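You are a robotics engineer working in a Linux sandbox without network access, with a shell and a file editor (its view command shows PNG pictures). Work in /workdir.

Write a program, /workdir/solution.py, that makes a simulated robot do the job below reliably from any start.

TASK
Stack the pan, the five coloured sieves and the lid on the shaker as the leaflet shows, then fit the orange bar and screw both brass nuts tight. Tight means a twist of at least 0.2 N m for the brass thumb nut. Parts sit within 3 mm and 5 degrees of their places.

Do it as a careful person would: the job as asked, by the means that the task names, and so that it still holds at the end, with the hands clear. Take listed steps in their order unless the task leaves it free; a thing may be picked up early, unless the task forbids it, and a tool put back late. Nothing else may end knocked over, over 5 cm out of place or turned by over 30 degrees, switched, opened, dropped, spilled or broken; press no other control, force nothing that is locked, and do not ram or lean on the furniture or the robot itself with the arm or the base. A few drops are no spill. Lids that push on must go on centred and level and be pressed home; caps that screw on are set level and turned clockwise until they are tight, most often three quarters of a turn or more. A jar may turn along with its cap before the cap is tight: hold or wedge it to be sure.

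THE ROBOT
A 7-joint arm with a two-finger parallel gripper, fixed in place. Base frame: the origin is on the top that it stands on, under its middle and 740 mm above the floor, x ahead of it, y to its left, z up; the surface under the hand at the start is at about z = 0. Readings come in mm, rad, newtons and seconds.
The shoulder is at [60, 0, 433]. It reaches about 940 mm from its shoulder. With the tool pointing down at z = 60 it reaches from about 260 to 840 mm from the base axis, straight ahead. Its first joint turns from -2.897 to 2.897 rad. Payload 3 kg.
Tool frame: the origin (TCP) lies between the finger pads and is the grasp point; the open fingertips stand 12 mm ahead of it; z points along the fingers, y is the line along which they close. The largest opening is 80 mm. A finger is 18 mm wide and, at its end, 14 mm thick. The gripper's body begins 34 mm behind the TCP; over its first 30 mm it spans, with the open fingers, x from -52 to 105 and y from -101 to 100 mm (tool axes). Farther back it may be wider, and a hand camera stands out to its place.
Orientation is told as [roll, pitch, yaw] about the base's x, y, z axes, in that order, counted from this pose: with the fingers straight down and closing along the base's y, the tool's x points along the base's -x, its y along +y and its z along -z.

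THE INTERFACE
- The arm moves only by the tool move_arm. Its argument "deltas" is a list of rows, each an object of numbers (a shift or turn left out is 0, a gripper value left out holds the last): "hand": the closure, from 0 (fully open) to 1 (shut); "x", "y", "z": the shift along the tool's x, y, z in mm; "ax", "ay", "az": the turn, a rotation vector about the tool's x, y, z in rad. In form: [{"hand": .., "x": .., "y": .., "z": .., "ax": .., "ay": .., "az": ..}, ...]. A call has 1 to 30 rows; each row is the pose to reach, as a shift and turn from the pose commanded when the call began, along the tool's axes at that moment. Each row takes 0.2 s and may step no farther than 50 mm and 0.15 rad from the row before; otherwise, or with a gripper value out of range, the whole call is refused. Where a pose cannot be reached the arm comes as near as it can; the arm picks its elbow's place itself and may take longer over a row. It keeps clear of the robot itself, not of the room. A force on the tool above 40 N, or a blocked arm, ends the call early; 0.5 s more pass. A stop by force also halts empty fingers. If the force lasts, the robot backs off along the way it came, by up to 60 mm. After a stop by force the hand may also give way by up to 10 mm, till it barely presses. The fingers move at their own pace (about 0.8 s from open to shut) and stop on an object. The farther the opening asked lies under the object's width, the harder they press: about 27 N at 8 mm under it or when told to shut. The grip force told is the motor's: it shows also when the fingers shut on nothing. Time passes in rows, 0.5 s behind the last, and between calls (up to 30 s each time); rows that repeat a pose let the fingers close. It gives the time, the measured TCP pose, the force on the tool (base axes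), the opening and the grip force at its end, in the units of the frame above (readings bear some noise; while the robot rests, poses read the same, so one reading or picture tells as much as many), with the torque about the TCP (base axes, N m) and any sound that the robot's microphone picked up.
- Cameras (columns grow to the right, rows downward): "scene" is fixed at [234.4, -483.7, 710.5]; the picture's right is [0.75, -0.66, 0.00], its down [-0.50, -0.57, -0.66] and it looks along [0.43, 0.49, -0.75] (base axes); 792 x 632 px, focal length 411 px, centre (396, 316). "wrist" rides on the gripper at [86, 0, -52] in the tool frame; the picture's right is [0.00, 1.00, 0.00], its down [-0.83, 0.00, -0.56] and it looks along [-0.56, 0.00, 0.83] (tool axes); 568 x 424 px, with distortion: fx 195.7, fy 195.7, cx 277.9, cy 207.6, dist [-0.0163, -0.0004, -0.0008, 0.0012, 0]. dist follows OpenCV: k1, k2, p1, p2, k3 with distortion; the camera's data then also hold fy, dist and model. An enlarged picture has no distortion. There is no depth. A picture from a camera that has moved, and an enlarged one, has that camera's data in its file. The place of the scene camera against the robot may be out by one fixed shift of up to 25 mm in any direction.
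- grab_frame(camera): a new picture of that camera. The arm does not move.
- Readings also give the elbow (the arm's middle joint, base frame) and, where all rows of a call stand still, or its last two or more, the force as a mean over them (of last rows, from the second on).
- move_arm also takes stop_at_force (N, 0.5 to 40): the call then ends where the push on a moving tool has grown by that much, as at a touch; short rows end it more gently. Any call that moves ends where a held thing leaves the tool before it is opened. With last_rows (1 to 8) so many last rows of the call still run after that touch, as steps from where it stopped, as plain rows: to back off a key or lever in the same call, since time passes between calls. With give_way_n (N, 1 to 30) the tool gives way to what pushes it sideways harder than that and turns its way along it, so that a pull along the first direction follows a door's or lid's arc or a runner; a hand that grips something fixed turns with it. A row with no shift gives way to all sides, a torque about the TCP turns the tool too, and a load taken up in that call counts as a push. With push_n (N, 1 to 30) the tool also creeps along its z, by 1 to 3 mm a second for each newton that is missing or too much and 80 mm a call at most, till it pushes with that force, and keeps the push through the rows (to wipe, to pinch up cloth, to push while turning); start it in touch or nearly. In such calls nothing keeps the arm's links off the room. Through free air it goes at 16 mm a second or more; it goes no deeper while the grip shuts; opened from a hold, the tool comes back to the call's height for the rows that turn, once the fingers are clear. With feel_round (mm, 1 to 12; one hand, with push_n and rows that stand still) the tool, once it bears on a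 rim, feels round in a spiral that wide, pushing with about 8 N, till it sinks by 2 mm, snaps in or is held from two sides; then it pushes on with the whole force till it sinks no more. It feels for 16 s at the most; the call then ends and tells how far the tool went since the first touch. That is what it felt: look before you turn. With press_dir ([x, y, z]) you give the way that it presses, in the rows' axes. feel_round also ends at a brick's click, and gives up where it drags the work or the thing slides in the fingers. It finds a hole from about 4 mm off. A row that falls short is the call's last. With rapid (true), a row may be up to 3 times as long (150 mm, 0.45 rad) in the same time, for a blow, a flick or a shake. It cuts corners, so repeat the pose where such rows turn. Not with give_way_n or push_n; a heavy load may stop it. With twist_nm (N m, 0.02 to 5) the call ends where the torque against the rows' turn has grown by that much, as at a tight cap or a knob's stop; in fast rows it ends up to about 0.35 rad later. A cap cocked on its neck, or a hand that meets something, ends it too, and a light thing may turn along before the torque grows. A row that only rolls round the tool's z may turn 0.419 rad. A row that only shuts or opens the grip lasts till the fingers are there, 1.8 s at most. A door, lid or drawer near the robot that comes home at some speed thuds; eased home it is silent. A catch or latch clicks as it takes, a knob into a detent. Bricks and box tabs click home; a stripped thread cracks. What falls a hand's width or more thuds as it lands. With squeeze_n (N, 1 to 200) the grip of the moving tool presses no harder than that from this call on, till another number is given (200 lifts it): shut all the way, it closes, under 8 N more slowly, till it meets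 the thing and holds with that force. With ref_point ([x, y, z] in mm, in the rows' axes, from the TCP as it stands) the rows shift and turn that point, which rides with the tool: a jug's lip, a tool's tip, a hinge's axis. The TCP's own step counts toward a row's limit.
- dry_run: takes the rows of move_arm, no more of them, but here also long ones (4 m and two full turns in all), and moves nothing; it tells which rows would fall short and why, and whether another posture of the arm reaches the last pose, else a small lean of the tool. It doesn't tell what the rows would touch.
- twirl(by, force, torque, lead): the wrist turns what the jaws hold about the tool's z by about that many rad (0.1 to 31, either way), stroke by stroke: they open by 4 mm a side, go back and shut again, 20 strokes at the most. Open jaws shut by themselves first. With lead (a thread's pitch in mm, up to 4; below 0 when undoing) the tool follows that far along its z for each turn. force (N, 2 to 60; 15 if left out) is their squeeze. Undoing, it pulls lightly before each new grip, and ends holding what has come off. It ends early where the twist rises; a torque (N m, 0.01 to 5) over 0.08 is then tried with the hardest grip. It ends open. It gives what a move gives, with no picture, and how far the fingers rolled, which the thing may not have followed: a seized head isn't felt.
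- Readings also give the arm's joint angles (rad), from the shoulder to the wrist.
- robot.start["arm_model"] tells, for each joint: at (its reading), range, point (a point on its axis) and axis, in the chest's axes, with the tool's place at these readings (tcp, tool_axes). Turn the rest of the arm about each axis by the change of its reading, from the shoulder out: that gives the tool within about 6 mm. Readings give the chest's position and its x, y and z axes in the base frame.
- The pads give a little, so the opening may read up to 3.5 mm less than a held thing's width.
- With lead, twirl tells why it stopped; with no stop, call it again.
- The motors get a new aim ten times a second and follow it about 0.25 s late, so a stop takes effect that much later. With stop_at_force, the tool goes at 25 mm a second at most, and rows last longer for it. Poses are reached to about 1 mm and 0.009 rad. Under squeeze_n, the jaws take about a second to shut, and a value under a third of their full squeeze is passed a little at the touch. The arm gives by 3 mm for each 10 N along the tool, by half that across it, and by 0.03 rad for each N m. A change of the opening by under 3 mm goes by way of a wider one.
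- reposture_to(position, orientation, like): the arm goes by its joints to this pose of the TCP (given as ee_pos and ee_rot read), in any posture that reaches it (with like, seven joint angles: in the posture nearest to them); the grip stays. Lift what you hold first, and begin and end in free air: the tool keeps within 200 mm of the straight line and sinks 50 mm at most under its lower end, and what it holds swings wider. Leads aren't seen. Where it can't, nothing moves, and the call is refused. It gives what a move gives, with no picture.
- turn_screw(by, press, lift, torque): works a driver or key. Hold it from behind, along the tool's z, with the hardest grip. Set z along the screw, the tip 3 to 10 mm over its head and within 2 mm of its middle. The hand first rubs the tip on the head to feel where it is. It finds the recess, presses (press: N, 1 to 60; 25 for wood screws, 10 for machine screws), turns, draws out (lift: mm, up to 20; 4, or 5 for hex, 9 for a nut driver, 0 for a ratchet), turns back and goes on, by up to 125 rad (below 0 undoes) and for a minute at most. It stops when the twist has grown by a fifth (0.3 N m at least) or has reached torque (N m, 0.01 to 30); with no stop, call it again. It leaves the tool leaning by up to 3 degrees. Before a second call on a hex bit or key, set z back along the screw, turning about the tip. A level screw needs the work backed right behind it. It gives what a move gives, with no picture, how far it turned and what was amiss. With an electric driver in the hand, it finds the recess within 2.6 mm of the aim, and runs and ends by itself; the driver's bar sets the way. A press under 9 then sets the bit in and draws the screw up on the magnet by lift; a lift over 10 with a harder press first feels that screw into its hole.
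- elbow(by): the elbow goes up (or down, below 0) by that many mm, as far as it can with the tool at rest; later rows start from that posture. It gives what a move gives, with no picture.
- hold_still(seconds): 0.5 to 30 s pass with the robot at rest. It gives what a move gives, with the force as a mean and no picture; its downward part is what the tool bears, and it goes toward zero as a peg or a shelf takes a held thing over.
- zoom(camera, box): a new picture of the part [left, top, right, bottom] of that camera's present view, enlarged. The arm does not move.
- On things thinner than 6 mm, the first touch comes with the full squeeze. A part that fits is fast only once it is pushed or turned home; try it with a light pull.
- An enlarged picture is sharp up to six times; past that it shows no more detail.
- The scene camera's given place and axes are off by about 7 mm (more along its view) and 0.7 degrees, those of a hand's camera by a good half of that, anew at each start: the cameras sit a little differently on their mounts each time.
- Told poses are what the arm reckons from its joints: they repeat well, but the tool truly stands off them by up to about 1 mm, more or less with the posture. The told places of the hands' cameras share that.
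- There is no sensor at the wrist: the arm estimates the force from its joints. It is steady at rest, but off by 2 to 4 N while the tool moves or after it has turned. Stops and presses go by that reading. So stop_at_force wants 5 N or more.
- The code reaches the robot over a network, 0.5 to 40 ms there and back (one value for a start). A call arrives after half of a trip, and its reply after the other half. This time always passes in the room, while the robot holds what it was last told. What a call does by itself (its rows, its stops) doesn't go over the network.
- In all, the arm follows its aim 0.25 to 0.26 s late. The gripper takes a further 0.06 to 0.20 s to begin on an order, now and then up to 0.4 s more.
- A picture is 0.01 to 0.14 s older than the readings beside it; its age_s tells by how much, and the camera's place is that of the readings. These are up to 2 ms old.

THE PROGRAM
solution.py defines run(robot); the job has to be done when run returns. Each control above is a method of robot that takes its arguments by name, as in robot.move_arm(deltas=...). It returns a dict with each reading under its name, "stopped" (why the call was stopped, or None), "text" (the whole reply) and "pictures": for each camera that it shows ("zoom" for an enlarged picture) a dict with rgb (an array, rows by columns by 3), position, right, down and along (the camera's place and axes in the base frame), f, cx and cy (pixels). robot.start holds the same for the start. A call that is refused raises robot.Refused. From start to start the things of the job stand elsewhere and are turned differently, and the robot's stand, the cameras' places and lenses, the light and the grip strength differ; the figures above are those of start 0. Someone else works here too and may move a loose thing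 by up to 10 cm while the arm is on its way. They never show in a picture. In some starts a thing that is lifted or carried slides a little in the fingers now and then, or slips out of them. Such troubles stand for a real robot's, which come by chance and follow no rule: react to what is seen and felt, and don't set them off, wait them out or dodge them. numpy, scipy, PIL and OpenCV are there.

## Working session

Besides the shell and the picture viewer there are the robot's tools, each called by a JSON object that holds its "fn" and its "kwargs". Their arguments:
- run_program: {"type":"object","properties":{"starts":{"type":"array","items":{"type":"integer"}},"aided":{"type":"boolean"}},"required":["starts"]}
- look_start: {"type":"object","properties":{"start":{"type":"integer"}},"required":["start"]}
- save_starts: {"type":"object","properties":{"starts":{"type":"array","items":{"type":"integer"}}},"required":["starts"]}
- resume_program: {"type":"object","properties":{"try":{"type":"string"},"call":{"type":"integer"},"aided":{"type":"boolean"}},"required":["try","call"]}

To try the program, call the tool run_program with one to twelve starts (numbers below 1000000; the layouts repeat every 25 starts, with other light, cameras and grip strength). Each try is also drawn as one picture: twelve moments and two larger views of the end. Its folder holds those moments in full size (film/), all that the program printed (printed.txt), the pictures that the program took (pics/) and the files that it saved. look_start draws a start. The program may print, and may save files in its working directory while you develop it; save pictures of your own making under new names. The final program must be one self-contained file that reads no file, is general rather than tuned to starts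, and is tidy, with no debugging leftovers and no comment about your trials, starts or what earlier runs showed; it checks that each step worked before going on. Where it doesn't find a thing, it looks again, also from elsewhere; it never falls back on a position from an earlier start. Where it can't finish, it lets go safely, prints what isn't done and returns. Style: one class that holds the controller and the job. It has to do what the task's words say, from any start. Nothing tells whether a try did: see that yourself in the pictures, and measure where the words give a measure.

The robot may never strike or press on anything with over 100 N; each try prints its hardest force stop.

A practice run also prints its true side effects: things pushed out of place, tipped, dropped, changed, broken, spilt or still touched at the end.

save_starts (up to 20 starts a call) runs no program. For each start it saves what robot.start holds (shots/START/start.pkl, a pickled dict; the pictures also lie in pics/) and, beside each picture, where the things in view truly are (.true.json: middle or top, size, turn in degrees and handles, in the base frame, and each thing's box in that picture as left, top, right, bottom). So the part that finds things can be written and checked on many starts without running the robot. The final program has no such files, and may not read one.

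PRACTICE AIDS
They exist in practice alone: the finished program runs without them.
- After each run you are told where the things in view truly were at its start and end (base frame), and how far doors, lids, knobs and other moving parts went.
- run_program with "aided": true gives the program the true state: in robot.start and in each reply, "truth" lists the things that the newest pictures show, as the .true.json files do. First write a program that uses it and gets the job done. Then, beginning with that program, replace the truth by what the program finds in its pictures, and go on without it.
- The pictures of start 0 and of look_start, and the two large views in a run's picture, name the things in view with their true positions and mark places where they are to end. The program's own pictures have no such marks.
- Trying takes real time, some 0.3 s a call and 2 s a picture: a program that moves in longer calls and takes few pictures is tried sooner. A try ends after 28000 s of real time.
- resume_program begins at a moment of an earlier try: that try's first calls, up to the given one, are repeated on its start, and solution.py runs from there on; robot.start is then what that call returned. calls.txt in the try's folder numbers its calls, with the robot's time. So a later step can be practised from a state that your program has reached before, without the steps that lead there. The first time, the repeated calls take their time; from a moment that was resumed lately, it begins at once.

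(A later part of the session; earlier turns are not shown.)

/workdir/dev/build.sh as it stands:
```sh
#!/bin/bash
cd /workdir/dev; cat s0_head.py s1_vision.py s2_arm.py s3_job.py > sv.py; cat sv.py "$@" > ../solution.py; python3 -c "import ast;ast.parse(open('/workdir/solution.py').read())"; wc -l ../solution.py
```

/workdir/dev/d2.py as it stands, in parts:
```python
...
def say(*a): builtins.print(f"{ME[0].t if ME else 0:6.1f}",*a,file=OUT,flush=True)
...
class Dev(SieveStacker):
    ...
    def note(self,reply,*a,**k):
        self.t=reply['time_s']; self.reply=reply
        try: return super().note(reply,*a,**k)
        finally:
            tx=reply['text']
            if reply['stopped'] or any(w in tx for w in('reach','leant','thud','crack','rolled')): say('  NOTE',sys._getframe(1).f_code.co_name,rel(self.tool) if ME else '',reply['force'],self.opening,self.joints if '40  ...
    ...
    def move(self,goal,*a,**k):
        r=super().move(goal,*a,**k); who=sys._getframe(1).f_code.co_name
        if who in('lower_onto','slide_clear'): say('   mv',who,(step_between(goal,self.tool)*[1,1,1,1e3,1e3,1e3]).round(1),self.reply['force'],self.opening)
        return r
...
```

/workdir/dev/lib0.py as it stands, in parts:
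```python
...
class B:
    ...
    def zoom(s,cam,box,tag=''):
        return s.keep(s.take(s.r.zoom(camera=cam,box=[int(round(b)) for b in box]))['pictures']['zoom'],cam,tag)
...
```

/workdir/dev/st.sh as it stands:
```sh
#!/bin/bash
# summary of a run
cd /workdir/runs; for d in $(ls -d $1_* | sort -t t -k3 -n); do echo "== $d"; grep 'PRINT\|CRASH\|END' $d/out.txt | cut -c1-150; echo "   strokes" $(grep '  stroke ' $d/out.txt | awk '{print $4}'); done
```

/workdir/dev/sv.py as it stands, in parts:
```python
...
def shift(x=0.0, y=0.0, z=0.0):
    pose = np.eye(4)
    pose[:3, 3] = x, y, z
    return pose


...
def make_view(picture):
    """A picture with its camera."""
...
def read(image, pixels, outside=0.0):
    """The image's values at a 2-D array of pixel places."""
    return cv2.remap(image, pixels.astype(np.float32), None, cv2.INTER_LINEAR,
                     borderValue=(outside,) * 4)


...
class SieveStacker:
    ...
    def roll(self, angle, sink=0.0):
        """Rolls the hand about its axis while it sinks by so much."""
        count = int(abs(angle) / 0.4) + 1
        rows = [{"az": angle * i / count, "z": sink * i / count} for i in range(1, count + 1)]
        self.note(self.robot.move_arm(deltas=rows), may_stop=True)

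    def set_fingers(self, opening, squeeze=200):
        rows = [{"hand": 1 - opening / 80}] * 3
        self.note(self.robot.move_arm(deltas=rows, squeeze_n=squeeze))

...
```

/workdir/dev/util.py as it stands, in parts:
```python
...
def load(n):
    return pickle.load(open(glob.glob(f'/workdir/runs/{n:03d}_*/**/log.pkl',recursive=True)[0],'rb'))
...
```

{"fn": "run_program", "kwargs": {"starts": [313,314,315,316,317,318,319,320,321,322,323,324]}}

```text
start 313: the program ran to its end; ended at 549 s after 378 calls; force stops 0; side effects: none; picture: runs/039_start313/film.png
truly, at the start (base frame, mm): sieve pan middle [765.0, -312.0, 15.0], turned -172.0 degrees; blue sieve middle [240.0, -71.0, 15.0], turned -106.0 degrees; green sieve middle [538.0, -563.0, 15.0], turned -93.0 degrees; yellow sieve middle [634.0, -129.0, 15.0], turned 64.0 degrees; red sieve middle [395.0, -98.0, 15.0], turned 9.0 degrees; black sieve middle [471.0, -1.0, 15.0], turned 44.0 degrees; sieve lid middle [558.0, -358.0, 14.0], turned -55.0 degrees; clamp bar middle [342.0, -296.0, 6.0], turned -105.0 degrees; brass thumb nut middle [448.0, -401.0, 7.0], turned -131.0 degrees; brass thumb nut middle [515.0, -442.0, 7.0], turned 140.0 degrees
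truly, at the end (base frame, mm): sieve pan middle [506.0, -216.0, 51.0], turned -113.0 degrees; blue sieve middle [506.0, -216.0, 75.0], turned 73.0 degrees; green sieve middle [506.0, -216.0, 99.0], turned -48.0 degrees; yellow sieve middle [505.0, -216.0, 123.0], turned 34.0 degrees; red sieve middle [505.0, -216.0, 147.0], turned 24.0 degrees; black sieve middle [506.0, -216.0, 171.0], turned 28.0 degrees; sieve lid middle [506.0, -216.0, 194.0], turned 20.0 degrees; clamp bar middle [505.0, -216.0, 214.0], turned -46.0 degrees; brass thumb nut middle [558.0, -268.0, 227.0], turned -150.0 degrees; brass thumb nut middle [453.0, -163.0, 227.0], turned 106.0 degrees; sieve leaflet middle [738.0, 26.0, 133.0], turned -39.0 degrees; bearing bar middle [772.0, -468.0, 15.0], turned -45.0 degrees

start 314: the program ran to its end; ended at 578 s after 405 calls; force stops 0; side effects: none; picture: runs/039_start314/film.png
truly, at the start (base frame, mm): sieve pan middle [326.0, -735.0, 15.0], turned 62.0 degrees; blue sieve middle [12.0, -177.0, 15.0], turned -117.0 degrees; green sieve middle [24.0, -604.0, 15.0], turned -15.0 degrees; yellow sieve middle [216.0, -275.0, 15.0], turned 150.0 degrees; red sieve middle [58.0, -287.0, 15.0], turned -68.0 degrees; black sieve middle [-65.0, -414.0, 15.0], turned 16.0 degrees; sieve lid middle [235.0, -625.0, 14.0], turned -90.0 degrees; clamp bar middle [239.0, -448.0, 6.0], turned -66.0 degrees; brass thumb nut middle [107.0, -645.0, 7.0], turned -167.0 degrees; brass thumb nut middle [-26.0, -791.0, 7.0], turned -84.0 degrees
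truly, at the end (base frame, mm): sieve pan middle [106.0, -460.0, 51.0], turned 108.0 degrees; blue sieve middle [106.0, -460.0, 75.0], turned 169.0 degrees; green sieve middle [106.0, -460.0, 99.0], turned 13.0 degrees; yellow sieve middle [105.0, -460.0, 123.0], turned 74.0 degrees; red sieve middle [105.0, -461.0, 147.0], turned -128.0 degrees; black sieve middle [106.0, -460.0, 171.0], turned 117.0 degrees; sieve lid middle [105.0, -460.0, 194.0], turned -105.0 degrees; clamp bar middle [105.0, -461.0, 214.0], turned -90.0 degrees; brass thumb nut middle [105.0, -386.0, 227.0], turned 113.0 degrees; brass thumb nut middle [105.0, -534.0, 227.0], turned -105.0 degrees; sieve leaflet middle [435.0, -424.0, 133.0], turned -96.0 degrees; bearing bar middle [115.0, -827.0, 15.0], turned -90.0 degrees

start 315: the program ran to its end; ended at 662 s after 473 calls; force stops 0; side effects: none; picture: runs/039_start315/film.png
truly, at the start (base frame, mm): sieve pan middle [757.0, 302.0, 15.0], turned 97.0 degrees; blue sieve middle [277.0, 146.0, 15.0], turned 130.0 degrees; green sieve middle [585.0, 9.0, 15.0], turned 108.0 degrees; yellow sieve middle [318.0, 293.0, 15.0], turned 26.0 degrees; red sieve middle [455.0, 68.0, 15.0], turned -117.0 degrees; black sieve middle [141.0, 243.0, 15.0], turned 10.0 degrees; sieve lid middle [712.0, 104.0, 14.0], turned -72.0 degrees; clamp bar middle [496.0, 343.0, 6.0], turned -20.0 degrees; brass thumb nut middle [667.0, 308.0, 7.0], turned -94.0 degrees; brass thumb nut middle [688.0, 381.0, 7.0], turned 16.0 degrees
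truly, at the end (base frame, mm): sieve pan middle [460.0, 205.0, 51.0], turned 174.0 degrees; blue sieve middle [460.0, 205.0, 75.0], turned -20.0 degrees; green sieve middle [460.0, 205.0, 99.0], turned 123.0 degrees; yellow sieve middle [460.0, 205.0, 123.0], turned 26.0 degrees; red sieve middle [460.0, 205.0, 147.0], turned -116.0 degrees; black sieve middle [460.0, 205.0, 171.0], turned -92.0 degrees; sieve lid middle [461.0, 205.0, 194.0], turned -27.0 degrees; clamp bar middle [461.0, 204.0, 214.0], turned 180.0 degrees; brass thumb nut middle [386.0, 205.0, 227.0], turned -122.0 degrees; brass thumb nut middle [534.0, 205.0, 227.0], turned -25.0 degrees; bearing bar middle [827.0, 215.0, 15.0], turned 0.0 degrees; sieve leaflet middle [387.0, 533.0, 133.0], turned -4.0 degrees

start 316: the program ran to its end; ended at 618 s after 411 calls; force stops 0; side effects: none; picture: runs/039_start316/film.png
truly, at the start (base frame, mm): sieve pan middle [717.0, -263.0, 15.0], turned 19.0 degrees; blue sieve middle [272.0, 40.0, 15.0], turned -55.0 degrees; green sieve middle [498.0, -368.0, 15.0], turned 121.0 degrees; yellow sieve middle [387.0, -35.0, 15.0], turned -37.0 degrees; red sieve middle [370.0, -319.0, 15.0], turned -98.0 degrees; black sieve middle [400.0, 142.0, 15.0], turned 140.0 degrees; sieve lid middle [444.0, -480.0, 14.0], turned -164.0 degrees; clamp bar middle [575.0, -75.0, 6.0], turned -53.0 degrees; brass thumb nut middle [608.0, -196.0, 7.0], turned 130.0 degrees; brass thumb nut middle [823.0, -311.0, 7.0], turned -32.0 degrees
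truly, at the end (base frame, mm): sieve pan middle [470.0, -181.0, 51.0], turned 20.0 degrees; blue sieve middle [470.0, -181.0, 75.0], turned 125.0 degrees; green sieve middle [470.0, -181.0, 99.0], turned 120.0 degrees; yellow sieve middle [470.0, -181.0, 123.0], turned -53.0 degrees; red sieve middle [470.0, -180.0, 147.0], turned -97.0 degrees; black sieve middle [470.0, -180.0, 171.0], turned 81.0 degrees; sieve lid middle [470.0, -179.0, 194.0], turned -160.0 degrees; clamp bar middle [470.0, -181.0, 214.0], turned -45.0 degrees; brass thumb nut middle [523.0, -233.0, 227.0], turned 136.0 degrees; brass thumb nut middle [418.0, -128.0, 227.0], turned 157.0 degrees; sieve leaflet middle [707.0, 51.0, 133.0], turned -54.0 degrees; bearing bar middle [737.0, -433.0, 15.0], turned -45.0 degrees

start 317: the program ran to its end; ended at 604 s after 422 calls; force stops 0; side effects: none; picture: runs/039_start317/film.png
truly, at the start (base frame, mm): sieve pan middle [860.0, -271.0, 15.0], turned -44.0 degrees; blue sieve middle [244.0, -29.0, 15.0], turned -47.0 degrees; green sieve middle [547.0, -415.0, 15.0], turned 120.0 degrees; yellow sieve middle [379.0, -274.0, 15.0], turned -126.0 degrees; red sieve middle [424.0, -39.0, 15.0], turned -73.0 degrees; black sieve middle [346.0, 104.0, 15.0], turned -132.0 degrees; sieve lid middle [687.0, -306.0, 14.0], turned -87.0 degrees; clamp bar middle [315.0, -175.0, 6.0], turned -130.0 degrees; brass thumb nut middle [486.0, -356.0, 7.0], turned 15.0 degrees; brass thumb nut middle [770.0, -380.0, 7.0], turned -60.0 degrees
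truly, at the end (base frame, mm): sieve pan middle [506.0, -216.0, 51.0], turned -30.0 degrees; blue sieve middle [506.0, -216.0, 75.0], turned -33.0 degrees; green sieve middle [506.0, -216.0, 99.0], turned 136.0 degrees; yellow sieve middle [506.0, -216.0, 123.0], turned -128.0 degrees; red sieve middle [506.0, -216.0, 147.0], turned -104.0 degrees; black sieve middle [505.0, -216.0, 171.0], turned 169.0 degrees; sieve lid middle [505.0, -216.0, 194.0], turned -72.0 degrees; clamp bar middle [506.0, -216.0, 214.0], turned -45.0 degrees; brass thumb nut middle [453.0, -163.0, 227.0], turned -36.0 degrees; brass thumb nut middle [558.0, -268.0, 227.0], turned -70.0 degrees; sieve leaflet middle [741.0, 31.0, 133.0], turned -40.0 degrees; bearing bar middle [772.0, -468.0, 15.0], turned -45.0 degrees

start 318: the program ran to its end; ended at 638 s after 423 calls; force stops 0; side effects: none; picture: runs/039_start318/film.png
truly, at the start (base frame, mm): sieve pan middle [741.0, 332.0, 15.0], turned 144.0 degrees; blue sieve middle [277.0, 144.0, 15.0], turned -52.0 degrees; green sieve middle [637.0, -4.0, 15.0], turned -62.0 degrees; yellow sieve middle [340.0, 340.0, 15.0], turned -140.0 degrees; red sieve middle [484.0, 35.0, 15.0], turned 163.0 degrees; black sieve middle [161.0, 388.0, 15.0], turned -24.0 degrees; sieve lid middle [650.0, 211.0, 14.0], turned -177.0 degrees; clamp bar middle [577.0, 342.0, 6.0], turned 174.0 degrees; brass thumb nut middle [610.0, 113.0, 7.0], turned 162.0 degrees; brass thumb nut middle [758.0, 68.0, 7.0], turned -175.0 degrees; sieve leaflet middle [505.0, 531.0, 133.0], turned 0.0 degrees
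truly, at the end (base frame, mm): sieve pan middle [460.0, 204.0, 51.0], turned -139.0 degrees; blue sieve middle [461.0, 204.0, 75.0], turned -132.0 degrees; green sieve middle [460.0, 205.0, 99.0], turned 34.0 degrees; yellow sieve middle [461.0, 205.0, 123.0], turned -124.0 degrees; red sieve middle [460.0, 205.0, 147.0], turned 163.0 degrees; black sieve middle [460.0, 205.0, 171.0], turned -81.0 degrees; sieve lid middle [460.0, 204.0, 194.0], turned 138.0 degrees; clamp bar middle [460.0, 204.0, 214.0], turned 180.0 degrees; brass thumb nut middle [386.0, 205.0, 227.0], turned 128.0 degrees; brass thumb nut middle [534.0, 205.0, 227.0], turned -177.0 degrees; sieve leaflet middle [505.0, 531.0, 133.0], turned 0.0 degrees; bearing bar middle [827.0, 215.0, 15.0], turned 0.0 degrees

start 319: the program ran to its end; ended at 704 s after 537 calls; force stops 0; side effects: none; picture: runs/039_start319/film.png
truly, at the start (base frame, mm): sieve pan middle [780.0, -347.0, 15.0], turned -48.0 degrees; blue sieve middle [248.0, -24.0, 15.0], turned -62.0 degrees; green sieve middle [421.0, -413.0, 15.0], turned -117.0 degrees; yellow sieve middle [479.0, -57.0, 15.0], turned -19.0 degrees; red sieve middle [305.0, -283.0, 15.0], turned 169.0 degrees; black sieve middle [351.0, 44.0, 15.0], turned -32.0 degrees; sieve lid middle [711.0, -242.0, 14.0], turned -75.0 degrees; clamp bar middle [468.0, -287.0, 6.0], turned 133.0 degrees; brass thumb nut middle [607.0, -468.0, 7.0], turned -156.0 degrees; brass thumb nut middle [638.0, -413.0, 7.0], turned 12.0 degrees
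truly, at the end (base frame, mm): sieve pan middle [506.0, -216.0, 51.0], turned 27.0 degrees; blue sieve middle [506.0, -215.0, 75.0], turned -122.0 degrees; green sieve middle [505.0, -215.0, 99.0], turned -116.0 degrees; yellow sieve middle [505.0, -216.0, 123.0], turned -5.0 degrees; red sieve middle [505.0, -216.0, 147.0], turned 168.0 degrees; black sieve middle [506.0, -215.0, 171.0], turned -123.0 degrees; sieve lid middle [506.0, -215.0, 194.0], turned -90.0 degrees; clamp bar middle [505.0, -217.0, 214.0], turned 135.0 degrees; brass thumb nut middle [453.0, -163.0, 227.0], turned 136.0 degrees; brass thumb nut middle [558.0, -268.0, 227.0], turned 16.0 degrees; sieve leaflet middle [751.0, -42.0, 133.0], turned -46.0 degrees; bearing bar middle [772.0, -468.0, 15.0], turned -45.0 degrees

start 320: the program ran to its end; ended at 676 s after 469 calls; force stops 0; side effects: none; picture: runs/039_start320/film.png
truly, at the start (base frame, mm): sieve pan middle [874.0, -204.0, 15.0], turned 59.0 degrees; blue sieve middle [258.0, -3.0, 15.0], turned -74.0 degrees; green sieve middle [636.0, -424.0, 15.0], turned 126.0 degrees; yellow sieve middle [406.0, -312.0, 15.0], turned 86.0 degrees; red sieve middle [320.0, -197.0, 15.0], turned 7.0 degrees; black sieve middle [370.0, 108.0, 15.0], turned -37.0 degrees; sieve lid middle [698.0, -296.0, 14.0], turned -15.0 degrees; clamp bar middle [561.0, -120.0, 6.0], turned -31.0 degrees; brass thumb nut middle [453.0, -455.0, 7.0], turned 55.0 degrees; brass thumb nut middle [496.0, -398.0, 7.0], turned -176.0 degrees; sieve leaflet middle [658.0, 80.0, 133.0], turned -53.0 degrees
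truly, at the end (base frame, mm): sieve pan middle [506.0, -216.0, 51.0], turned 101.0 degrees; blue sieve middle [506.0, -216.0, 75.0], turned -121.0 degrees; green sieve middle [506.0, -216.0, 99.0], turned 21.0 degrees; yellow sieve middle [506.0, -216.0, 123.0], turned 87.0 degrees; red sieve middle [506.0, -216.0, 147.0], turned 5.0 degrees; black sieve middle [506.0, -216.0, 171.0], turned -100.0 degrees; sieve lid middle [506.0, -216.0, 194.0], turned 13.0 degrees; clamp bar middle [506.0, -217.0, 214.0], turned -45.0 degrees; brass thumb nut middle [558.0, -268.0, 227.0], turned 63.0 degrees; brass thumb nut middle [453.0, -163.0, 227.0], turned 163.0 degrees; bearing bar middle [772.0, -468.0, 15.0], turned -45.0 degrees; sieve leaflet middle [658.0, 80.0, 133.0], turned -53.0 degrees

start 321: the program ran to its end; ended at 632 s after 399 calls; force stops 0; side effects: none; picture: runs/039_start321/film.png
truly, at the start (base frame, mm): sieve pan middle [390.0, -362.0, 15.0], turned 61.0 degrees; blue sieve middle [211.0, 34.0, 15.0], turned -72.0 degrees; green sieve middle [608.0, -154.0, 15.0], turned 62.0 degrees; yellow sieve middle [321.0, -42.0, 15.0], turned -80.0 degrees; red sieve middle [482.0, -5.0, 15.0], turned -93.0 degrees; black sieve middle [349.0, 133.0, 15.0], turned 76.0 degrees; sieve lid middle [620.0, -321.0, 14.0], turned -10.0 degrees; clamp bar middle [760.0, -220.0, 6.0], turned 164.0 degrees; brass thumb nut middle [462.0, -298.0, 7.0], turned -136.0 degrees; brass thumb nut middle [492.0, -506.0, 7.0], turned -179.0 degrees
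truly, at the end (base frame, mm): sieve pan middle [435.0, -145.0, 51.0], turned 164.0 degrees; blue sieve middle [435.0, -145.0, 75.0], turned -90.0 degrees; green sieve middle [435.0, -145.0, 99.0], turned -89.0 degrees; yellow sieve middle [435.0, -145.0, 123.0], turned 99.0 degrees; red sieve middle [434.0, -145.0, 147.0], turned -2.0 degrees; black sieve middle [435.0, -145.0, 171.0], turned 1.0 degrees; sieve lid middle [435.0, -145.0, 194.0], turned 5.0 degrees; clamp bar middle [435.0, -145.0, 214.0], turned 135.0 degrees; brass thumb nut middle [487.0, -197.0, 227.0], turned -54.0 degrees; brass thumb nut middle [383.0, -93.0, 227.0], turned -171.0 degrees; bearing bar middle [701.0, -397.0, 15.0], turned -45.0 degrees; sieve leaflet middle [632.0, 132.0, 133.0], turned -40.0 degrees

start 322: the program ran to its end; ended at 793 s after 621 calls; force stops 0; side effects: none; picture: runs/039_start322/film.png
truly, at the start (base frame, mm): sieve pan middle [569.0, -538.0, 15.0], turned -164.0 degrees; blue sieve middle [475.0, -16.0, 15.0], turned -25.0 degrees; green sieve middle [619.0, -390.0, 15.0], turned -45.0 degrees; yellow sieve middle [626.0, -117.0, 15.0], turned 143.0 degrees; red sieve middle [318.0, -143.0, 15.0], turned -105.0 degrees; black sieve middle [342.0, 154.0, 15.0], turned -177.0 degrees; sieve lid middle [678.0, -297.0, 14.0], turned -35.0 degrees; clamp bar middle [496.0, -386.0, 6.0], turned -49.0 degrees; brass thumb nut middle [733.0, -362.0, 7.0], turned -33.0 degrees; brass thumb nut middle [739.0, -187.0, 7.0], turned -56.0 degrees
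truly, at the end (base frame, mm): sieve pan middle [470.0, -181.0, 51.0], turned -75.0 degrees; blue sieve middle [471.0, -181.0, 75.0], turned 24.0 degrees; green sieve middle [471.0, -181.0, 99.0], turned -62.0 degrees; yellow sieve middle [471.0, -180.0, 123.0], turned 112.0 degrees; red sieve middle [471.0, -181.0, 147.0], turned -119.0 degrees; black sieve middle [471.0, -181.0, 171.0], turned 108.0 degrees; sieve lid middle [470.0, -180.0, 194.0], turned -80.0 degrees; clamp bar middle [471.0, -181.0, 214.0], turned -45.0 degrees; brass thumb nut middle [418.0, -128.0, 227.0], turned -40.0 degrees; brass thumb nut middle [523.0, -233.0, 227.0], turned -96.0 degrees; sieve leaflet middle [744.0, 20.0, 133.0], turned -44.0 degrees; bearing bar middle [737.0, -433.0, 15.0], turned -45.0 degrees

start 323: the program ran to its end; ended at 625 s after 430 calls; force stops 0; side effects: none; picture: runs/039_start323/film.png
truly, at the start (base frame, mm): sieve pan middle [293.0, 775.0, 15.0], turned -124.0 degrees; blue sieve middle [-96.0, 303.0, 15.0], turned 30.0 degrees; green sieve middle [346.0, 459.0, 15.0], turned 7.0 degrees; yellow sieve middle [3.0, 468.0, 15.0], turned -136.0 degrees; red sieve middle [69.0, 343.0, 15.0], turned 42.0 degrees; black sieve middle [310.0, 326.0, 15.0], turned 143.0 degrees; sieve lid middle [454.0, 548.0, 14.0], turned 20.0 degrees; clamp bar middle [144.0, 621.0, 6.0], turned -133.0 degrees; brass thumb nut middle [398.0, 659.0, 7.0], turned -134.0 degrees; brass thumb nut middle [290.0, 651.0, 7.0], turned -5.0 degrees; sieve leaflet middle [-23.0, 735.0, 133.0], turned 39.0 degrees; yellow t-shirt middle [-270.0, 241.0, 35.0], its own corners (two of the hem, then the upper outer ends) [[-323.0, 301.0,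 2.0], [-257.0, 261.0, 1.0], [-327.0, 160.0, 1.0], [-261.0, 336.0, 3.0]], the middle of its top edge [-242.0, 139.0, 2.0], 17% lying open
truly, at the end (base frame, mm): sieve pan middle [180.0, 470.0, 51.0], turned -64.0 degrees; blue sieve middle [180.0, 470.0, 75.0], turned -15.0 degrees; green sieve middle [180.0, 470.0, 99.0], turned 5.0 degrees; yellow sieve middle [180.0, 470.0, 123.0], turned 150.0 degrees; red sieve middle [181.0, 471.0, 147.0], turned -92.0 degrees; black sieve middle [180.0, 471.0, 171.0], turned 157.0 degrees; sieve lid middle [180.0, 471.0, 194.0], turned 51.0 degrees; clamp bar middle [181.0, 471.0, 214.0], turned -136.0 degrees; brass thumb nut middle [233.0, 523.0, 227.0], turned -155.0 degrees; brass thumb nut middle [128.0, 418.0, 227.0], turned -14.0 degrees; sieve leaflet middle [-23.0, 735.0, 133.0], turned 39.0 degrees; bearing bar middle [433.0, 737.0, 15.0], turned 45.0 degrees

start 324: the program ran to its end; ended at 540 s after 387 calls; force stops 0; side effects: none; picture: runs/039_start324/film.png
truly, at the start (base frame, mm): sieve pan middle [829.0, -253.0, 15.0], turned -155.0 degrees; blue sieve middle [300.0, -291.0, 15.0], turned 28.0 degrees; green sieve middle [623.0, -389.0, 15.0], turned 138.0 degrees; yellow sieve middle [432.0, -342.0, 15.0], turned 37.0 degrees; red sieve middle [384.0, -43.0, 15.0], turned -55.0 degrees; black sieve middle [328.0, 70.0, 15.0], turned 114.0 degrees; sieve lid middle [699.0, -304.0, 14.0], turned -22.0 degrees; clamp bar middle [569.0, -92.0, 6.0], turned 165.0 degrees; brass thumb nut middle [577.0, -454.0, 7.0], turned -88.0 degrees; brass thumb nut middle [534.0, -424.0, 7.0], turned -30.0 degrees
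truly, at the end (base frame, mm): sieve pan middle [505.0, -216.0, 51.0], turned -94.0 degrees; blue sieve middle [506.0, -216.0, 75.0], turned 72.0 degrees; green sieve middle [506.0, -216.0, 99.0], turned -106.0 degrees; yellow sieve middle [506.0, -216.0, 123.0], turned 38.0 degrees; red sieve middle [506.0, -216.0, 147.0], turned -86.0 degrees; black sieve middle [507.0, -216.0, 171.0], turned -50.0 degrees; sieve lid middle [507.0, -216.0, 194.0], turned -6.0 degrees; clamp bar middle [505.0, -217.0, 214.0], turned 135.0 degrees; brass thumb nut middle [558.0, -268.0, 227.0], turned -110.0 degrees; brass thumb nut middle [453.0, -163.0, 227.0], turned -5.0 degrees; bearing bar middle [772.0, -468.0, 15.0], turned -45.0 degrees; sieve leaflet middle [714.0, 60.0, 133.0], turned -41.0 degrees
```

```bash
cd /workdir/dev && ./st.sh 039; grep '40 N' ../runs/039_*/out.txt | cut -c1-330; cat ../runs/039_*/printed.txt | head; df -h /workdir | tail -1; du -sh /workdir/runs
```

```text
== 039_start313
 549.0 PRINT The stack is built and clamped.
 549.0 END grip 44.3 real 884 shaker [ 505.64 -216.03] -45.0
   strokes 0.36+ 0.41+
== 039_start314
 218.6 PRINT Setback: the black isn't where it was seen
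 577.7 PRINT The stack is built and clamped.
 577.7 END grip 42.3 real 891 shaker [ 104.99 -459.95] -89.9
   strokes 0.35+ 0.44+
== 039_start315
 661.8 PRINT The stack is built and clamped.
 661.8 END grip 37.8 real 1070 shaker [460.23 204.84] -0.1
   strokes 0.30- 0.41- 0.36- 0.39- 0.41- 0.49+
== 039_start316
 271.6 PRINT Setback: the lid slipped out of the fingers
 617.9 PRINT The stack is built and clamped.
 617.9 END grip 34.3 real 1017 shaker [ 470.36 -179.46] -44.8
   strokes 0.55+ 0.46+
== 039_start317
 604.0 PRINT The stack is built and clamped.
 604.0 END grip 39.5 real 967 shaker [ 505.47 -215.85] -45.1
   strokes 0.44+ 0.27+ 0.49+
== 039_start318
  74.8 PRINT Setback: there is no clear way for the arm
 128.7 PRINT Setback: the blue slipped out of the fingers
 181.0 PRINT Setback: the green slipped out of the fingers
 637.6 PRINT The stack is built and clamped.
 637.6 END grip 26.5 real 1135 shaker [460.14 204.91] 0.0
   strokes 0.44+ 0.38+
== 039_start319
 703.6 PRINT The stack is built and clamped.
 703.6 END grip 21.4 real 1069 shaker [ 505.74 -215.78] -45.0
   strokes 0.19+ 0.23- 0.27+ 0.37+ 0.25+ 0.24+ 0.29- 0.37+
== 039_start320
  74.9 PRINT Setback: the pan slipped out of the fingers
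 283.9 PRINT Setback: the lid slipped out of the fingers
 676.3 PRINT The stack is built and clamped.
 676.3 END grip 41.7 real 1004 shaker [ 505.15 -215.76] -44.9
   strokes 0.39+ 0.45+
== 039_start321
 631.9 PRINT The stack is built and clamped.
 631.9 END grip 36.4 real 1031 shaker [ 435.08 -145.06] -45.1
   strokes 0.49+ 0.33+
== 039_start322
  94.4 PRINT Setback: the blue isn't where it was seen
 792.6 PRINT The stack is built and clamped.
 792.6 END grip 23.5 real 1135 shaker [ 470.42 -180.73] -45.1
   strokes 0.36- 0.31- 0.19- 0.32- 0.24- 0.31- 0.35- 0.27- 0.33- 0.28- 0.36- 0.34-
== 039_start323
 160.7 PRINT Setback: the yellow isn't where it was seen
 624.7 PRINT The stack is built and clamped.
 624.7 END grip 40.4 real 1033 shaker [180.62 470.08] 45.0
   strokes 0.24+ 0.41+ 0.51+
== 039_start324
  99.4 PRINT Setback: the green isn't where it was seen
 539.9 PRINT The stack is built and clamped.
 539.9 END grip 44.6 real 861 shaker [ 505.66 -215.85] -45.0
   strokes 0.33+ 0.35+
/dev/vda        252G   16G   66G  20% /
15G	/workdir/runs
```

```bash
cd /workdir/dev && wc -l e*.py; tail -n 40 e9.py e10.py; ls ../runs | sed 's/_start.*//' | uniq -c | tr '\n' ' '; sed -n '300,345p' ../runs/039_start322/calls.txt; grep -n 'stroke\|FIT nut\|tighten' ../runs/039_start322/out.txt | cut -c1-100
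```

```text
   13 e1.py
   40 e10.py
   24 e11.py
    7 e12.py
   13 e13.py
   12 e2.py
   33 e3.py
   16 e3h.py
   21 e4.py
    6 e5.py
   18 e6.py
    5 e7.py
   29 e8.py
   11 e9.py
    7 ed.py
  255 total
==> e9.py <==
def run(robot):
    s=Dev(robot); ME.append(s); t=time.time()
    try:
        s.persist(s.take_bearings)
        s.survey()
        bar=[p for p in s.loose if p.name=='bar'][0]
        s.slide_clear(bar)
    except Exception: say('CRASH',traceback.format_exc())
    say('END real',round(time.time()-t),'shaker',s.shaker[:2,3],np.degrees(yaw_of(s.shaker)).round(2))
    pickle.dump((s.shaker,LOG),open('log.pkl','wb'))
    pickle.dump({k:v for k,v in vars(s).items() if k not in('robot','lens','reply','view')},open('state.pkl','wb'))

==> e10.py <==
def run(robot):
    s=Dev(robot); ME.append(s); t=time.time()
    rng=np.random.default_rng(int(abs(s.tool[0,3])*10))
    def go(T):
        w=s.plan([(0,[T(y)]) for y in span(3,.5)],s.opening)
        if w: s.travel(w.joints)
        return w
    try:
        s.persist(s.take_bearings); s.survey()
        get=lambda n:[p for p in s.loose if p.name==n][0]
        seat={p.name:p.pose for p in s.seats()}
        for name,where in (('nut',None),('nut',None),('green','bar'),('red','yellow'),('lid','shaker')):
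          try:
            s.pick_up(get(name),seat[name])
            if name=='nut':
                spot=s.free_spots(SHAPES['sieve'],s.shaker@shift(rng.uniform(0,200),-100))[0][1]; lean=rng.choice([0,0.5,1.0])
                go(lambda y:shift(z=260)@spot@turn(z=y)@FINGERS_DOWN@turn(y=lean)); say('drop nut lean',lean,rel(s.tool))
            else:
                a=rng.uniform(0,6.3); r=rng.uniform(25,55)
                P=s.shaker@shift(0,-62,45) if where=='shaker' else get(where).pose@shift(r*np.cos(a),r*np.sin(a)*(.6 if where=='bar' else 1),70)
                go(lambda y:P@turn(z=y)@inverse(s.held.pose))
            s.release(); s.move(shift(z=30)@s.tool)
          except Exception as e: say('fail',name,e); s.held=None; s.set_fingers(40); s.move(shift(z=50)@s.tool)
        s.set_fingers(37)
        for lk in LOOKOUTS[:2]:
            s.visit(*lk); s.panorama()
            tr=robot.grab_frame(camera='wrist')['truth']; tr=tr['things'] if isinstance(tr,dict) else tr
            things=[x for x in tr if any(k in x['name'] for k in('thumb','green s','red s','lid'))]
            for x in things:
                s.look(np.array(x['centre'])+lattice([-1,1],[-1,1],0)*(25 if 'nut' in x['name'] else 60)); LOG[-1].update(kind='far',truth=x)
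        for x in things:
            say(x)
            try:
              if go(lambda y:shift(*x['centre'])@shift(z=70)@turn(z=y)@FINGERS_DOWN):
                s.look(np.array(x['centre'])+lattice([-1,1],[-1,1],0)*(25 if 'nut' in x['name'] else 55)); LOG[-1].update(kind='near',truth=x)
            except Exception as e: say('fail',e)
    except Exception: say('CRASH',traceback.format_exc())
    say('END real',round(time.time()-t),'shaker',s.shaker[:2,3],np.degrees(yaw_of(s.shaker)).round(2))
    pickle.dump((s.shaker,LOG),open('log.pkl','wb'))
    pickle.dump({k:v for k,v in vars(s).items() if k not in('robot','lens','reply','view')},open('state.pkl','wb'))
      1 003       1 004       1 005       1 006       2 007       8 008       1 009       1 010       1 011       1 012       1 013       1 014       3 015       1 016       1 017       1 018       4 019       1 020       1 021       1 022       1 023       8 024       1 025      12 026       6 027       8 028       6 029       8 030       1 031       1 032       6 033       8 034       1 035       1 036       8 037      12 038      12 039 300 426.0 s move_arm
301 426.7 s move_arm
302 427.4 s move_arm
303 428.1 s move_arm
304 428.8 s move_arm
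305 429.5 s move_arm
306 430.2 s move_arm
307 431.0 s move_arm
308 432.3 s move_arm
309 433.4 s move_arm
310 434.7 s move_arm
311 436.0 s move_arm
312 437.5 s move_arm
313 438.8 s move_arm
314 440.1 s move_arm
315 441.5 s move_arm
316 442.8 s move_arm
317 444.1 s move_arm
318 445.4 s move_arm
319 446.1 s move_arm
320 446.8 s move_arm
321 447.5 s move_arm
322 448.2 s move_arm
323 449.0 s move_arm
324 449.7 s move_arm
325 450.4 s move_arm
326 451.1 s move_arm
327 451.8 s move_arm
328 452.5 s move_arm
329 453.2 s move_arm
330 453.9 s move_arm
331 455.3 s move_arm
332 456.4 s move_arm
333 457.7 s move_arm
334 459.0 s move_arm
335 460.3 s move_arm
336 461.6 s move_arm
337 463.1 s move_arm
338 464.5 s move_arm
339 465.9 s move_arm
340 467.2 s move_arm
341 468.5 s move_arm
342 469.2 s move_arm
343 469.9 s move_arm
344 470.6 s move_arm
345 471.3 s move_arm
97: 307.8 FIT nut
109: 336.6  plan tighten 0.1s ('1.0', '(-74.0,0.0,272.0|z -0.000,0.000,-1.0|x -30)', '(-74.0,0.0,242
110: 432.3   stroke 0.9 0.36- (-74.2,0.4,234.5
111: 455.3   stroke 0.9 0.31- (-74.3,0.3,234.6
112: 478.4   stroke 0.9 0.19- (-74.3,0.1,234.6
113: 501.4   stroke 0.9 0.32- (-74.4,0.2,234.5
114: 524.6   stroke 0.9 0.24- (-74.6,0.2,234.6
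115: 547.9   stroke 0.9 0.31- (-74.8,0.2,234.8
116: 548.8   meas 69 gauge/tighten nut q0.86 (-74.2,-0.1,219.7|z -0.002,-0.000,1.0|x 15) d [-0.2 -0.
117: 548.8 FIT nut
127: 575.8  plan tighten 0.0s ('0.9', '(74.0,0.0,272.0|z 0.000,0.000,-1.0|x -150)', '(74.0,0.0,242.0
128: 673.2   stroke 0.9 0.35- (73.4,-0.0,234.8
129: 696.5   stroke 0.9 0.27- (74.0,0.1,234.7
130: 720.2   stroke 0.9 0.33- (74.1,0.2,234.1
131: 743.5   stroke 0.9 0.28- (73.7,-0.6,234.2
132: 767.1   stroke 0.9 0.36- (73.3,-0.0,234.8
133: 790.2   stroke 0.9 0.34- (74.1,0.0,234.8
134: 791.1   meas 75 gauge/tighten nut q0.86 (73.8,0.5,219.7|z -0.003,0.001,1.0|x -15) d [-0.3  0.4 
```

```bash
cd /workdir/dev && cat e3h.py e4.py e5.py e6.py e7.py e8.py | cut -c1-260; sed -n '235,300p' ../runs/039_start322/calls.txt | tr '\n' ';'
```

```text
S=np.array([505.6,-215.7,0]); A=np.radians(-44.93); u=rz(A)[:,0]
P=np.array([np.r_[(S+s*74*u)[:2],z,7 if z<205 else 4] for s in(-1,1) for z in np.arange(233,40,-6)]+
  [np.r_[np.array([715,40,0])+rz(np.radians(-41))@[a,-96+z*.5,z],5] for a in range(-210,211,20) for z in range(0,266,20)])
def plan(b,cands,cap=25):
    res=[]
    for p,R in cands:
        for sw in (0,3,-3,6,-6,12,-12,20,-20,28,-28,36,-36,44,-44):
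            for q in ik(p,R,np.radians(sw)):
                if frames(q)[3,2,3]<330 or abs(q[2])>1.6: continue
                c=clear(q,P).min(); res.append((min(c,cap)-abs(sw)*.1-abs(q-b.q).sum()-10*max(0,abs(q[6]+.78)-2.3),c,q,p,R))
    r=max(res,key=lambda r:r[0]); return r[1:]
def hover(b,q,p,R,z=300):
    h=np.r_[p[:2],z]; qh=track(q,h,R)[-1]; t=b.last['time_s'] if 'time_s' in b.last else 0
    r=b.take(b.r.reposture_to(position=h.tolist(),orientation=Rot.from_matrix(R@DOWN).as_euler('xyz').tolist(),like=qh.tolist()))
    b.cp=h;b.cR=R
def tr(b,n): return [(t['centre'],t['yaw'],t['tilt']) for t in b.last['truth'] if t['name']==n]
import builtins
def run(robot):
    global P,print
    f=open('out.txt','w'); print=lambda *a: builtins.print(*a,file=f,flush=True)
    b=B(robot); T=robot.start['truth']
    for t in T:
        n=t['name']; c=np.array(t['centre'])
        if n in('sieve leaflet','yellow t-shirt','sieve pan'): continue
        off,gz,op={'sieve lid':(0,24,.4),'clamp bar':(0,14.5,.4),'brass thumb nut':(0,15,.4)}.get(n,(37,26,.55)); c[2]=gz
        ys=np.radians(np.arange(0,360,10)) if n!='clamp bar' else np.radians([t['yaw'],t['yaw']+180])
        cl,q,p,R=plan(b,[(c+o*rz(y)[:,1],rz(y)@DOWN) for y in ys for o in {off,-off}])
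        b.go(hand=op); hover(b,q,p,R); b.grab('wrist'); q0=b.q; r=b.go(p+[0,0,30])
        if abs(b.p[2]-p[2]-30)>3:
            print('SHORT',q,q0,r['text']); b.sync(); b.go(p+[0,0,270],R); continue
        b.go(p,step=10); b.go(hand=1.); s=[b.w,b.last['finger_force'],tr(b,n)]
        for i,z in enumerate((270,20,270,20)):
            r=b.go(p+[0,0,z])
            if r['stopped'] or i in(0,3): s+=[i,round(b.p[2]-gz),b.w,tr(b,n)]
            if r['stopped']: b.take(robot.hold_still(seconds=3)); s+=['DROP',tr(b,n)]; break
        else: b.go(p,step=10)
        b.go(hand=op); b.go(p+[0,0,270]); print(n[:9],*s)
def restore(robot,path):
    s=Dev.__new__(Dev); vars(s).update(pickle.load(open(path+'/state.pkl','rb'))); s.robot=robot; ME.append(s)
    s.held=None
    r=robot.hold_still(seconds=0.5); s.note(r)
    s.lens=make_view(robot.grab_frame(camera='wrist')['pictures']['wrist'])
    return s
def run(robot):
    s=restore(robot,'/workdir/runs/019_start1')
    def truth():
        r=robot.zoom(camera='wrist',box=[200,150,360,270])
        return [t['yaw'] for t in r['truth'] if 'brass' in str(t) and t['centre'][2]>100]
    def roll(by,dz=0,per=0.4,**k):
        n=int(abs(by)/per)+1
        rows=[dict(z=dz*i/n,az=by*i/n) for i in range(1,n+1)]
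        try: s.note(robot.move_arm(deltas=rows,**k),may_stop=True)
        except robot.Refused as e: say('REFUSED',e)
    def stroke(by,sq,per,start=-3.3,**k):
        roll(start-s.joints[6]); s.set_fingers(0,sq); roll(by,per=per,**k); a=s.twist; s.set_fingers(37); return round(a-s.twist,2)
    for by,per,k in ((1.3,.4,{}),(1.3,.2,{}),(1.3,.44,dict(rapid=True)),(1.2,1.25,dict(rapid=True)),(2.5,.419,{})):
        stroke(-1,200,.3,-2)
        out=[truth()]
        for i in range(7): out+=[stroke(by,19,per,**k),truth()]
        say(by,per,k,*out)
    s.move(shift(z=40)@s.tool)
def run(robot):
    b=B(robot); print(b.p,b.q)
    print(track(b.q,b.p-[0,0,240],b.R)[-1])
    print(robot.dry_run(deltas=[{'z':240}])['text'])
    r=b.go(b.cp-[0,0,240]); print(r['text'])
def run(robot):
    s=Dev(robot); ME.append(s); t=time.time()
    try:
        s.persist(s.take_bearings)
        for d in LOG: d['kind']='old'
        for x in (-ROD_X,ROD_X):
            ways=[(0,[s.shaker@shift(x,0,275)@turn(z=yaw)@FINGERS_DOWN]) for yaw in span(3,0.5)]
            s.travel(s.plan(ways,80).joints)
            angs=np.array([-3.15,-1.58,0,1.57])
            if s.joints[6]>-0.8: angs=angs[::-1]
            for a in angs:
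                s.roll(a-s.joints[6])
                s.look(apply(s.shaker,np.r_[ring(55,SEAT_Z,8),ring(15,STUD_TOP,8,x)])); LOG[-1].update(kind='wide',x=x,joints=s.joints)
                s.look(apply(s.shaker,np.r_[ring(12,BAR_Z-10,8,x),ring(12,STUD_TOP,8,x)])); LOG[-1].update(kind='close',x=x)
        for x,yaw,lean in ((ROD_X,0.5,0.4),(-ROD_X,2.5,-0.4),(-ROD_X,1.57,0.4)):
            w=s.plan([(0,[s.shaker@shift(x,0,270)@turn(z=yaw)@FINGERS_DOWN@turn(y=lean)])],80)
            if w:
                s.travel(w.joints)
                s.look(apply(s.shaker,np.r_[ring(12,BAR_Z-10,8,x),ring(12,STUD_TOP,8,x)])); LOG[-1].update(kind='lean',x=x,joints=s.joints)
        for yaw in (1.57,-1.57):
            P=[s.shaker@shift(0,y,85)@turn(z=yaw)@FINGERS_DOWN for y in (-160,-55)]
            w=s.plan([(0,P)],80)
            if w:
                s.travel(w.joints); s.move(P[1])
                s.look(apply(s.shaker,ring(48,43,8))); LOG[-1].update(kind='low',joints=s.joints); s.move(P[0])
    except Exception: say('CRASH',traceback.format_exc())
    say('END real',round(time.time()-t),'shaker',s.shaker[:2,3],np.degrees(yaw_of(s.shaker)).round(2))
    pickle.dump((s.shaker,LOG),open('log.pkl','wb'))
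    pickle.dump({k:v for k,v in vars(s).items() if k not in('robot','lens','reply','view')},open('state.pkl','wb'))
235 317.9 s move_arm;236 319.4 s move_arm;237 320.6 s move_arm;238 324.4 s reposture_to;239 326.2 s reposture_to;240 326.2 s zoom;241 328.1 s move_arm;242 328.1 s zoom;243 329.6 s move_arm;244 330.3 s move_arm;245 331.0 s move_arm;246 331.8 s move_arm;247 334.2 s move_arm;248 334.2 s zoom;249 335.7 s move_arm;250 336.6 s move_arm;251 336.6 s zoom;252 337.9 s move_arm;253 340.0 s reposture_to;254 341.7 s move_arm;255 342.6 s move_arm;256 343.3 s move_arm;257 344.1 s move_arm;258 345.2 s move_arm;259 346.9 s move_arm;260 350.0 s move_arm;261 351.3 s move_arm;262 354.4 s move_arm;263 356.1 s move_arm;264 359.2 s move_arm;265 360.6 s move_arm;266 363.7 s move_arm;267 365.4 s move_arm;268 368.5 s move_arm;269 369.8 s move_arm;270 372.9 s move_arm;271 374.6 s move_arm;272 377.8 s move_arm;273 379.1 s move_arm;274 382.3 s move_arm;275 384.0 s move_arm;276 387.1 s move_arm;277 388.4 s move_arm;278 391.5 s move_arm;279 393.4 s move_arm;280 396.5 s move_arm;281 397.9 s move_arm;282 401.0 s move_arm;283 402.7 s move_arm;284 405.8 s move_arm;285 407.3 s move_arm;286 410.4 s move_arm;287 411.7 s move_arm;288 413.0 s move_arm;289 414.4 s move_arm;290 415.7 s move_arm;291 417.0 s move_arm;292 418.3 s move_arm;293 419.6 s move_arm;294 420.9 s move_arm;295 422.4 s move_arm;296 423.1 s move_arm;297 423.9 s move_arm;298 424.6 s move_arm;299 425.3 s move_arm;300 426.0 s move_arm;
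```

```bash
cd /workdir/dev && cat > e14.py <<'E'
def restore(robot,path):
    s=Dev.__new__(Dev); vars(s).update(pickle.load(open(path+'/state.pkl','rb'))); s.robot=robot; ME.append(s)
    s.held=None
    r=robot.hold_still(seconds=0.5); s.note(r)
    s.lens=make_view(robot.grab_frame(camera='wrist')['pictures']['wrist'])
    return s
def run(robot):
    s=restore(robot,'/workdir/runs/039_start322')
    def truth():
        r=robot.zoom(camera='wrist',box=[200,150,360,270])
        return [t['yaw'] for t in r['truth'] if 'brass' in str(t) and t['centre'][2]>100][0]
    def stroke(by,sq,steps=1,start=-3.3,tr=False):
        s.roll(start-s.joints[6]); t0=s.twist; s.set_fingers(0,sq); T=[];O=[];Y=[]; f=s.reply['finger_force']
        for i in range(steps):
            s.roll(by/steps); T.append(s.twist-t0); O.append(s.opening)
            if tr: Y.append(truth())
        s.set_fingers(37)
        say(by,sq,f,'yaw',truth(),'tw',np.array(T),'end %.2f'%(s.twist-t0),O,Y)
    say(truth())
    for r in range(2):
        stroke(1.5,33); stroke(1.5,33); stroke(0.9,33,12)
    stroke(2.5,33); stroke(2.5,33); stroke(0.9,200,12)
    for i in range(3): stroke(-1.5,200,start=-1.5)
    say('loosened')
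    s.move(shift(z=40)@s.tool)
E
./build.sh d2.py e14.py
```

```text
1672 ../solution.py
```

{"fn": "resume_program", "kwargs": {"try": "039_start322", "call": 287, "aided": true}}

```text
start 322: the program ran to its end; ended at 502 s after 97 calls; force stops 0; side effects: none; picture: runs/040_start322/film.png
truly, at the start (base frame, mm): sieve pan middle [569.0, -538.0, 15.0], turned -164.0 degrees; blue sieve middle [475.0, -16.0, 15.0], turned -25.0 degrees; green sieve middle [619.0, -390.0, 15.0], turned -45.0 degrees; yellow sieve middle [626.0, -117.0, 15.0], turned 143.0 degrees; red sieve middle [318.0, -143.0, 15.0], turned -105.0 degrees; black sieve middle [342.0, 154.0, 15.0], turned -177.0 degrees; sieve lid middle [678.0, -297.0, 14.0], turned -35.0 degrees; clamp bar middle [496.0, -386.0, 6.0], turned -49.0 degrees; brass thumb nut middle [733.0, -362.0, 7.0], turned -33.0 degrees; brass thumb nut middle [739.0, -187.0, 7.0], turned -56.0 degrees
truly, at the end (base frame, mm): sieve pan middle [470.0, -181.0, 51.0], turned -75.0 degrees; blue sieve middle [471.0, -181.0, 75.0], turned 24.0 degrees; green sieve middle [471.0, -181.0, 99.0], turned -62.0 degrees; yellow sieve middle [471.0, -180.0, 123.0], turned 112.0 degrees; red sieve middle [471.0, -181.0, 147.0], turned -119.0 degrees; black sieve middle [471.0, -181.0, 171.0], turned 108.0 degrees; sieve lid middle [470.0, -180.0, 194.0], turned -80.0 degrees; clamp bar middle [471.0, -181.0, 214.0], turned -45.0 degrees; brass thumb nut middle [418.0, -128.0, 227.0], turned 49.0 degrees; brass thumb nut middle [739.0, -187.0, 7.0], turned -56.0 degrees; sieve leaflet middle [744.0, 20.0, 133.0], turned -44.0 degrees
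```

```bash
cd /workdir/runs; cat 040*/out.txt; cat 040*/printed.txt
```

```text
 412.7 149.0
 417.2 1.5 33 22.9 yaw 67.0 tw [-0.05] end -0.02 [25.8] []
 424.0 1.5 33 23.1 yaw -20.0 tw [-0.17] end -0.17 [25.8] []
 436.5 0.9 33 23.2 yaw -33.0 tw [ 0.21  0.17  0.11  0.06  0.    0.   -0.01  0.1   0.13  0.3   0.27  0.11] end 0.04 [25.8, 25.8, 26.2, 26.2, 26.2, 26.2, 25.8, 25.8, 25.8, 25.8, 26.2, 26.2] []
 441.9 1.5 33 22.6 yaw -34.0 tw [0.] end 0.01 [26.2] []
 447.3 1.5 33 23.1 yaw -34.0 tw [0.11] end 0.11 [26.2] []
 459.8 0.9 33 22.7 yaw -35.0 tw [ 0.06  0.1   0.14  0.18  0.04 -0.04  0.    0.    0.03  0.05  0.1   0.05] end -0.02 [25.8, 25.8, 25.8, 25.8, 26.2, 26.2, 26.2, 25.8, 25.8, 25.8, 25.8, 26.2] []
 465.6 2.5 33 23.0 yaw -35.0 tw [0.05] end -0.03 [26.2] []
 472.3 2.5 33 22.6 yaw -37.0 tw [-0.02] end -0.11 [26.2] []
 485.4 0.9 200 23.1 yaw -37.0 tw [ 0.18  0.03  0.2   0.33  0.28  0.31  0.16  0.05 -0.08  0.06  0.17  0.02] end -0.10 [26.2, 25.8, 25.8, 25.8, 26.2, 26.2, 26.2, 26.2, 25.8, 25.8, 25.8, 26.2] []
 490.6 -1.5 200 22.9 yaw -36.0 tw [0.] end -0.06 [25.8] []
 496.1 -1.5 200 22.8 yaw -35.0 tw [-0.13] end -0.19 [25.8] []
 501.4 -1.5 200 23.0 yaw 49.0 tw [0.] end -0.04 [25.8] []
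 501.4 loosened
```

```bash
cd /workdir/dev && python3 - <<'E'
s=open('e14.py').read()
i=s.index("    say(truth())")
s=s[:i]+'''    def probe(grip):
        out=[]
        for th in (0.1,0.2,0.3,0.4,0.5,0.6,0.8):
            hits=''
            s.roll(-3.0-s.joints[6])
            for k in range(4):
                if grip: s.set_fingers(0,200)
                r=robot.move_arm(deltas=[dict(az=0.06*i) for i in range(1,6)],twist_nm=th); hits+='X' if s.note(r,may_stop=True) else '.'
                if grip: s.set_fingers(37)
            out.append(f'{th}:{hits}({truth()})')
        say(grip,*out)
    say(truth())
    probe(False)
    stroke(-4,33,start=1); stroke(-4,33,start=1)
    probe(True)
    for r in range(3): stroke(1.5,33)
    probe(True)
    s.move(shift(z=40)@s.tool)
'''
open('e15.py','w').write(s)
E
./build.sh d2.py e15.py
```

```text
1683 ../solution.py
```

{"fn": "resume_program", "kwargs": {"try": "039_start322", "call": 287, "aided": true}}

```text
start 322: the program ran to its end; ended at 753 s after 267 calls; force stops 0; side effects: none; picture: runs/041_start322/film.png
truly, at the start (base frame, mm): sieve pan middle [569.0, -538.0, 15.0], turned -164.0 degrees; blue sieve middle [475.0, -16.0, 15.0], turned -25.0 degrees; green sieve middle [619.0, -390.0, 15.0], turned -45.0 degrees; yellow sieve middle [626.0, -117.0, 15.0], turned 143.0 degrees; red sieve middle [318.0, -143.0, 15.0], turned -105.0 degrees; black sieve middle [342.0, 154.0, 15.0], turned -177.0 degrees; sieve lid middle [678.0, -297.0, 14.0], turned -35.0 degrees; clamp bar middle [496.0, -386.0, 6.0], turned -49.0 degrees; brass thumb nut middle [733.0, -362.0, 7.0], turned -33.0 degrees; brass thumb nut middle [739.0, -187.0, 7.0], turned -56.0 degrees
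truly, at the end (base frame, mm): sieve pan middle [470.0, -181.0, 51.0], turned -75.0 degrees; blue sieve middle [471.0, -181.0, 75.0], turned 24.0 degrees; green sieve middle [471.0, -181.0, 99.0], turned -62.0 degrees; yellow sieve middle [471.0, -180.0, 123.0], turned 112.0 degrees; red sieve middle [471.0, -181.0, 147.0], turned -119.0 degrees; black sieve middle [471.0, -181.0, 171.0], turned 108.0 degrees; sieve lid middle [470.0, -180.0, 194.0], turned -80.0 degrees; clamp bar middle [471.0, -181.0, 214.0], turned -45.0 degrees; brass thumb nut middle [418.0, -128.0, 227.0], turned -40.0 degrees; brass thumb nut middle [739.0, -187.0, 7.0], turned -56.0 degrees; sieve leaflet middle [744.0, 20.0, 133.0], turned -44.0 degrees
```

```bash
cd /workdir/runs; grep -v NOTE 041*/out.txt; grep NOTE 041*/out.txt | tail -2; cat 041*/printed.txt
```

```text
 412.7 149.0
 464.5 False 0.1:.X..(77.0) 0.2:.X..(69.0) 0.3:....(66.0) 0.4:....(67.0) 0.5:....(67.0) 0.6:....(67.0) 0.8:....(68.0)
 471.5 -4 33 22.8 yaw 137.0 tw [0.23] end 0.17 [25.8] []
 479.4 -4 33 23.7 yaw 7.0 tw [0.03] end 0.04 [26.2] []
 607.2 True 0.1:.XX.(-47.0) 0.2:....(-116.0) 0.3:....(176.0) 0.4:....(107.0) 0.5:....(39.0) 0.6:....(-21.0) 0.8:....(-34.0)
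 612.8 1.5 33 23.3 yaw -35.0 tw [0.18] end 0.12 [26.2] []
 618.4 1.5 33 23.4 yaw -35.0 tw [0.17] end 0.13 [26.2] []
 624.1 1.5 33 22.9 yaw -36.0 tw [-0.06] end -0.13 [26.2] []
 752.3 True 0.1:XXXX(-36.0) 0.2:X.XX(-37.0) 0.3:...X(-37.0) 0.4:...X(-38.0) 0.5:....(-39.0) 0.6:....(-39.0) 0.8:....(-40.0)
 674.8   NOTE probe (-74.2,0.2,234.7|z -0.000,0.003,-1.0|x -39) [2.0, 0.0, 1.4] 25.8  stopped in row 4: the torque grew by the amount asked; the commanded pose is now the measured one
 694.6   NOTE probe (-74.4,0.4,234.6|z 0.001,0.001,-1.0|x -46) [0.1, 1.5, -1.8] 26.2  stopped in row 5: the torque grew by the amount asked; the commanded pose is now the measured one
```

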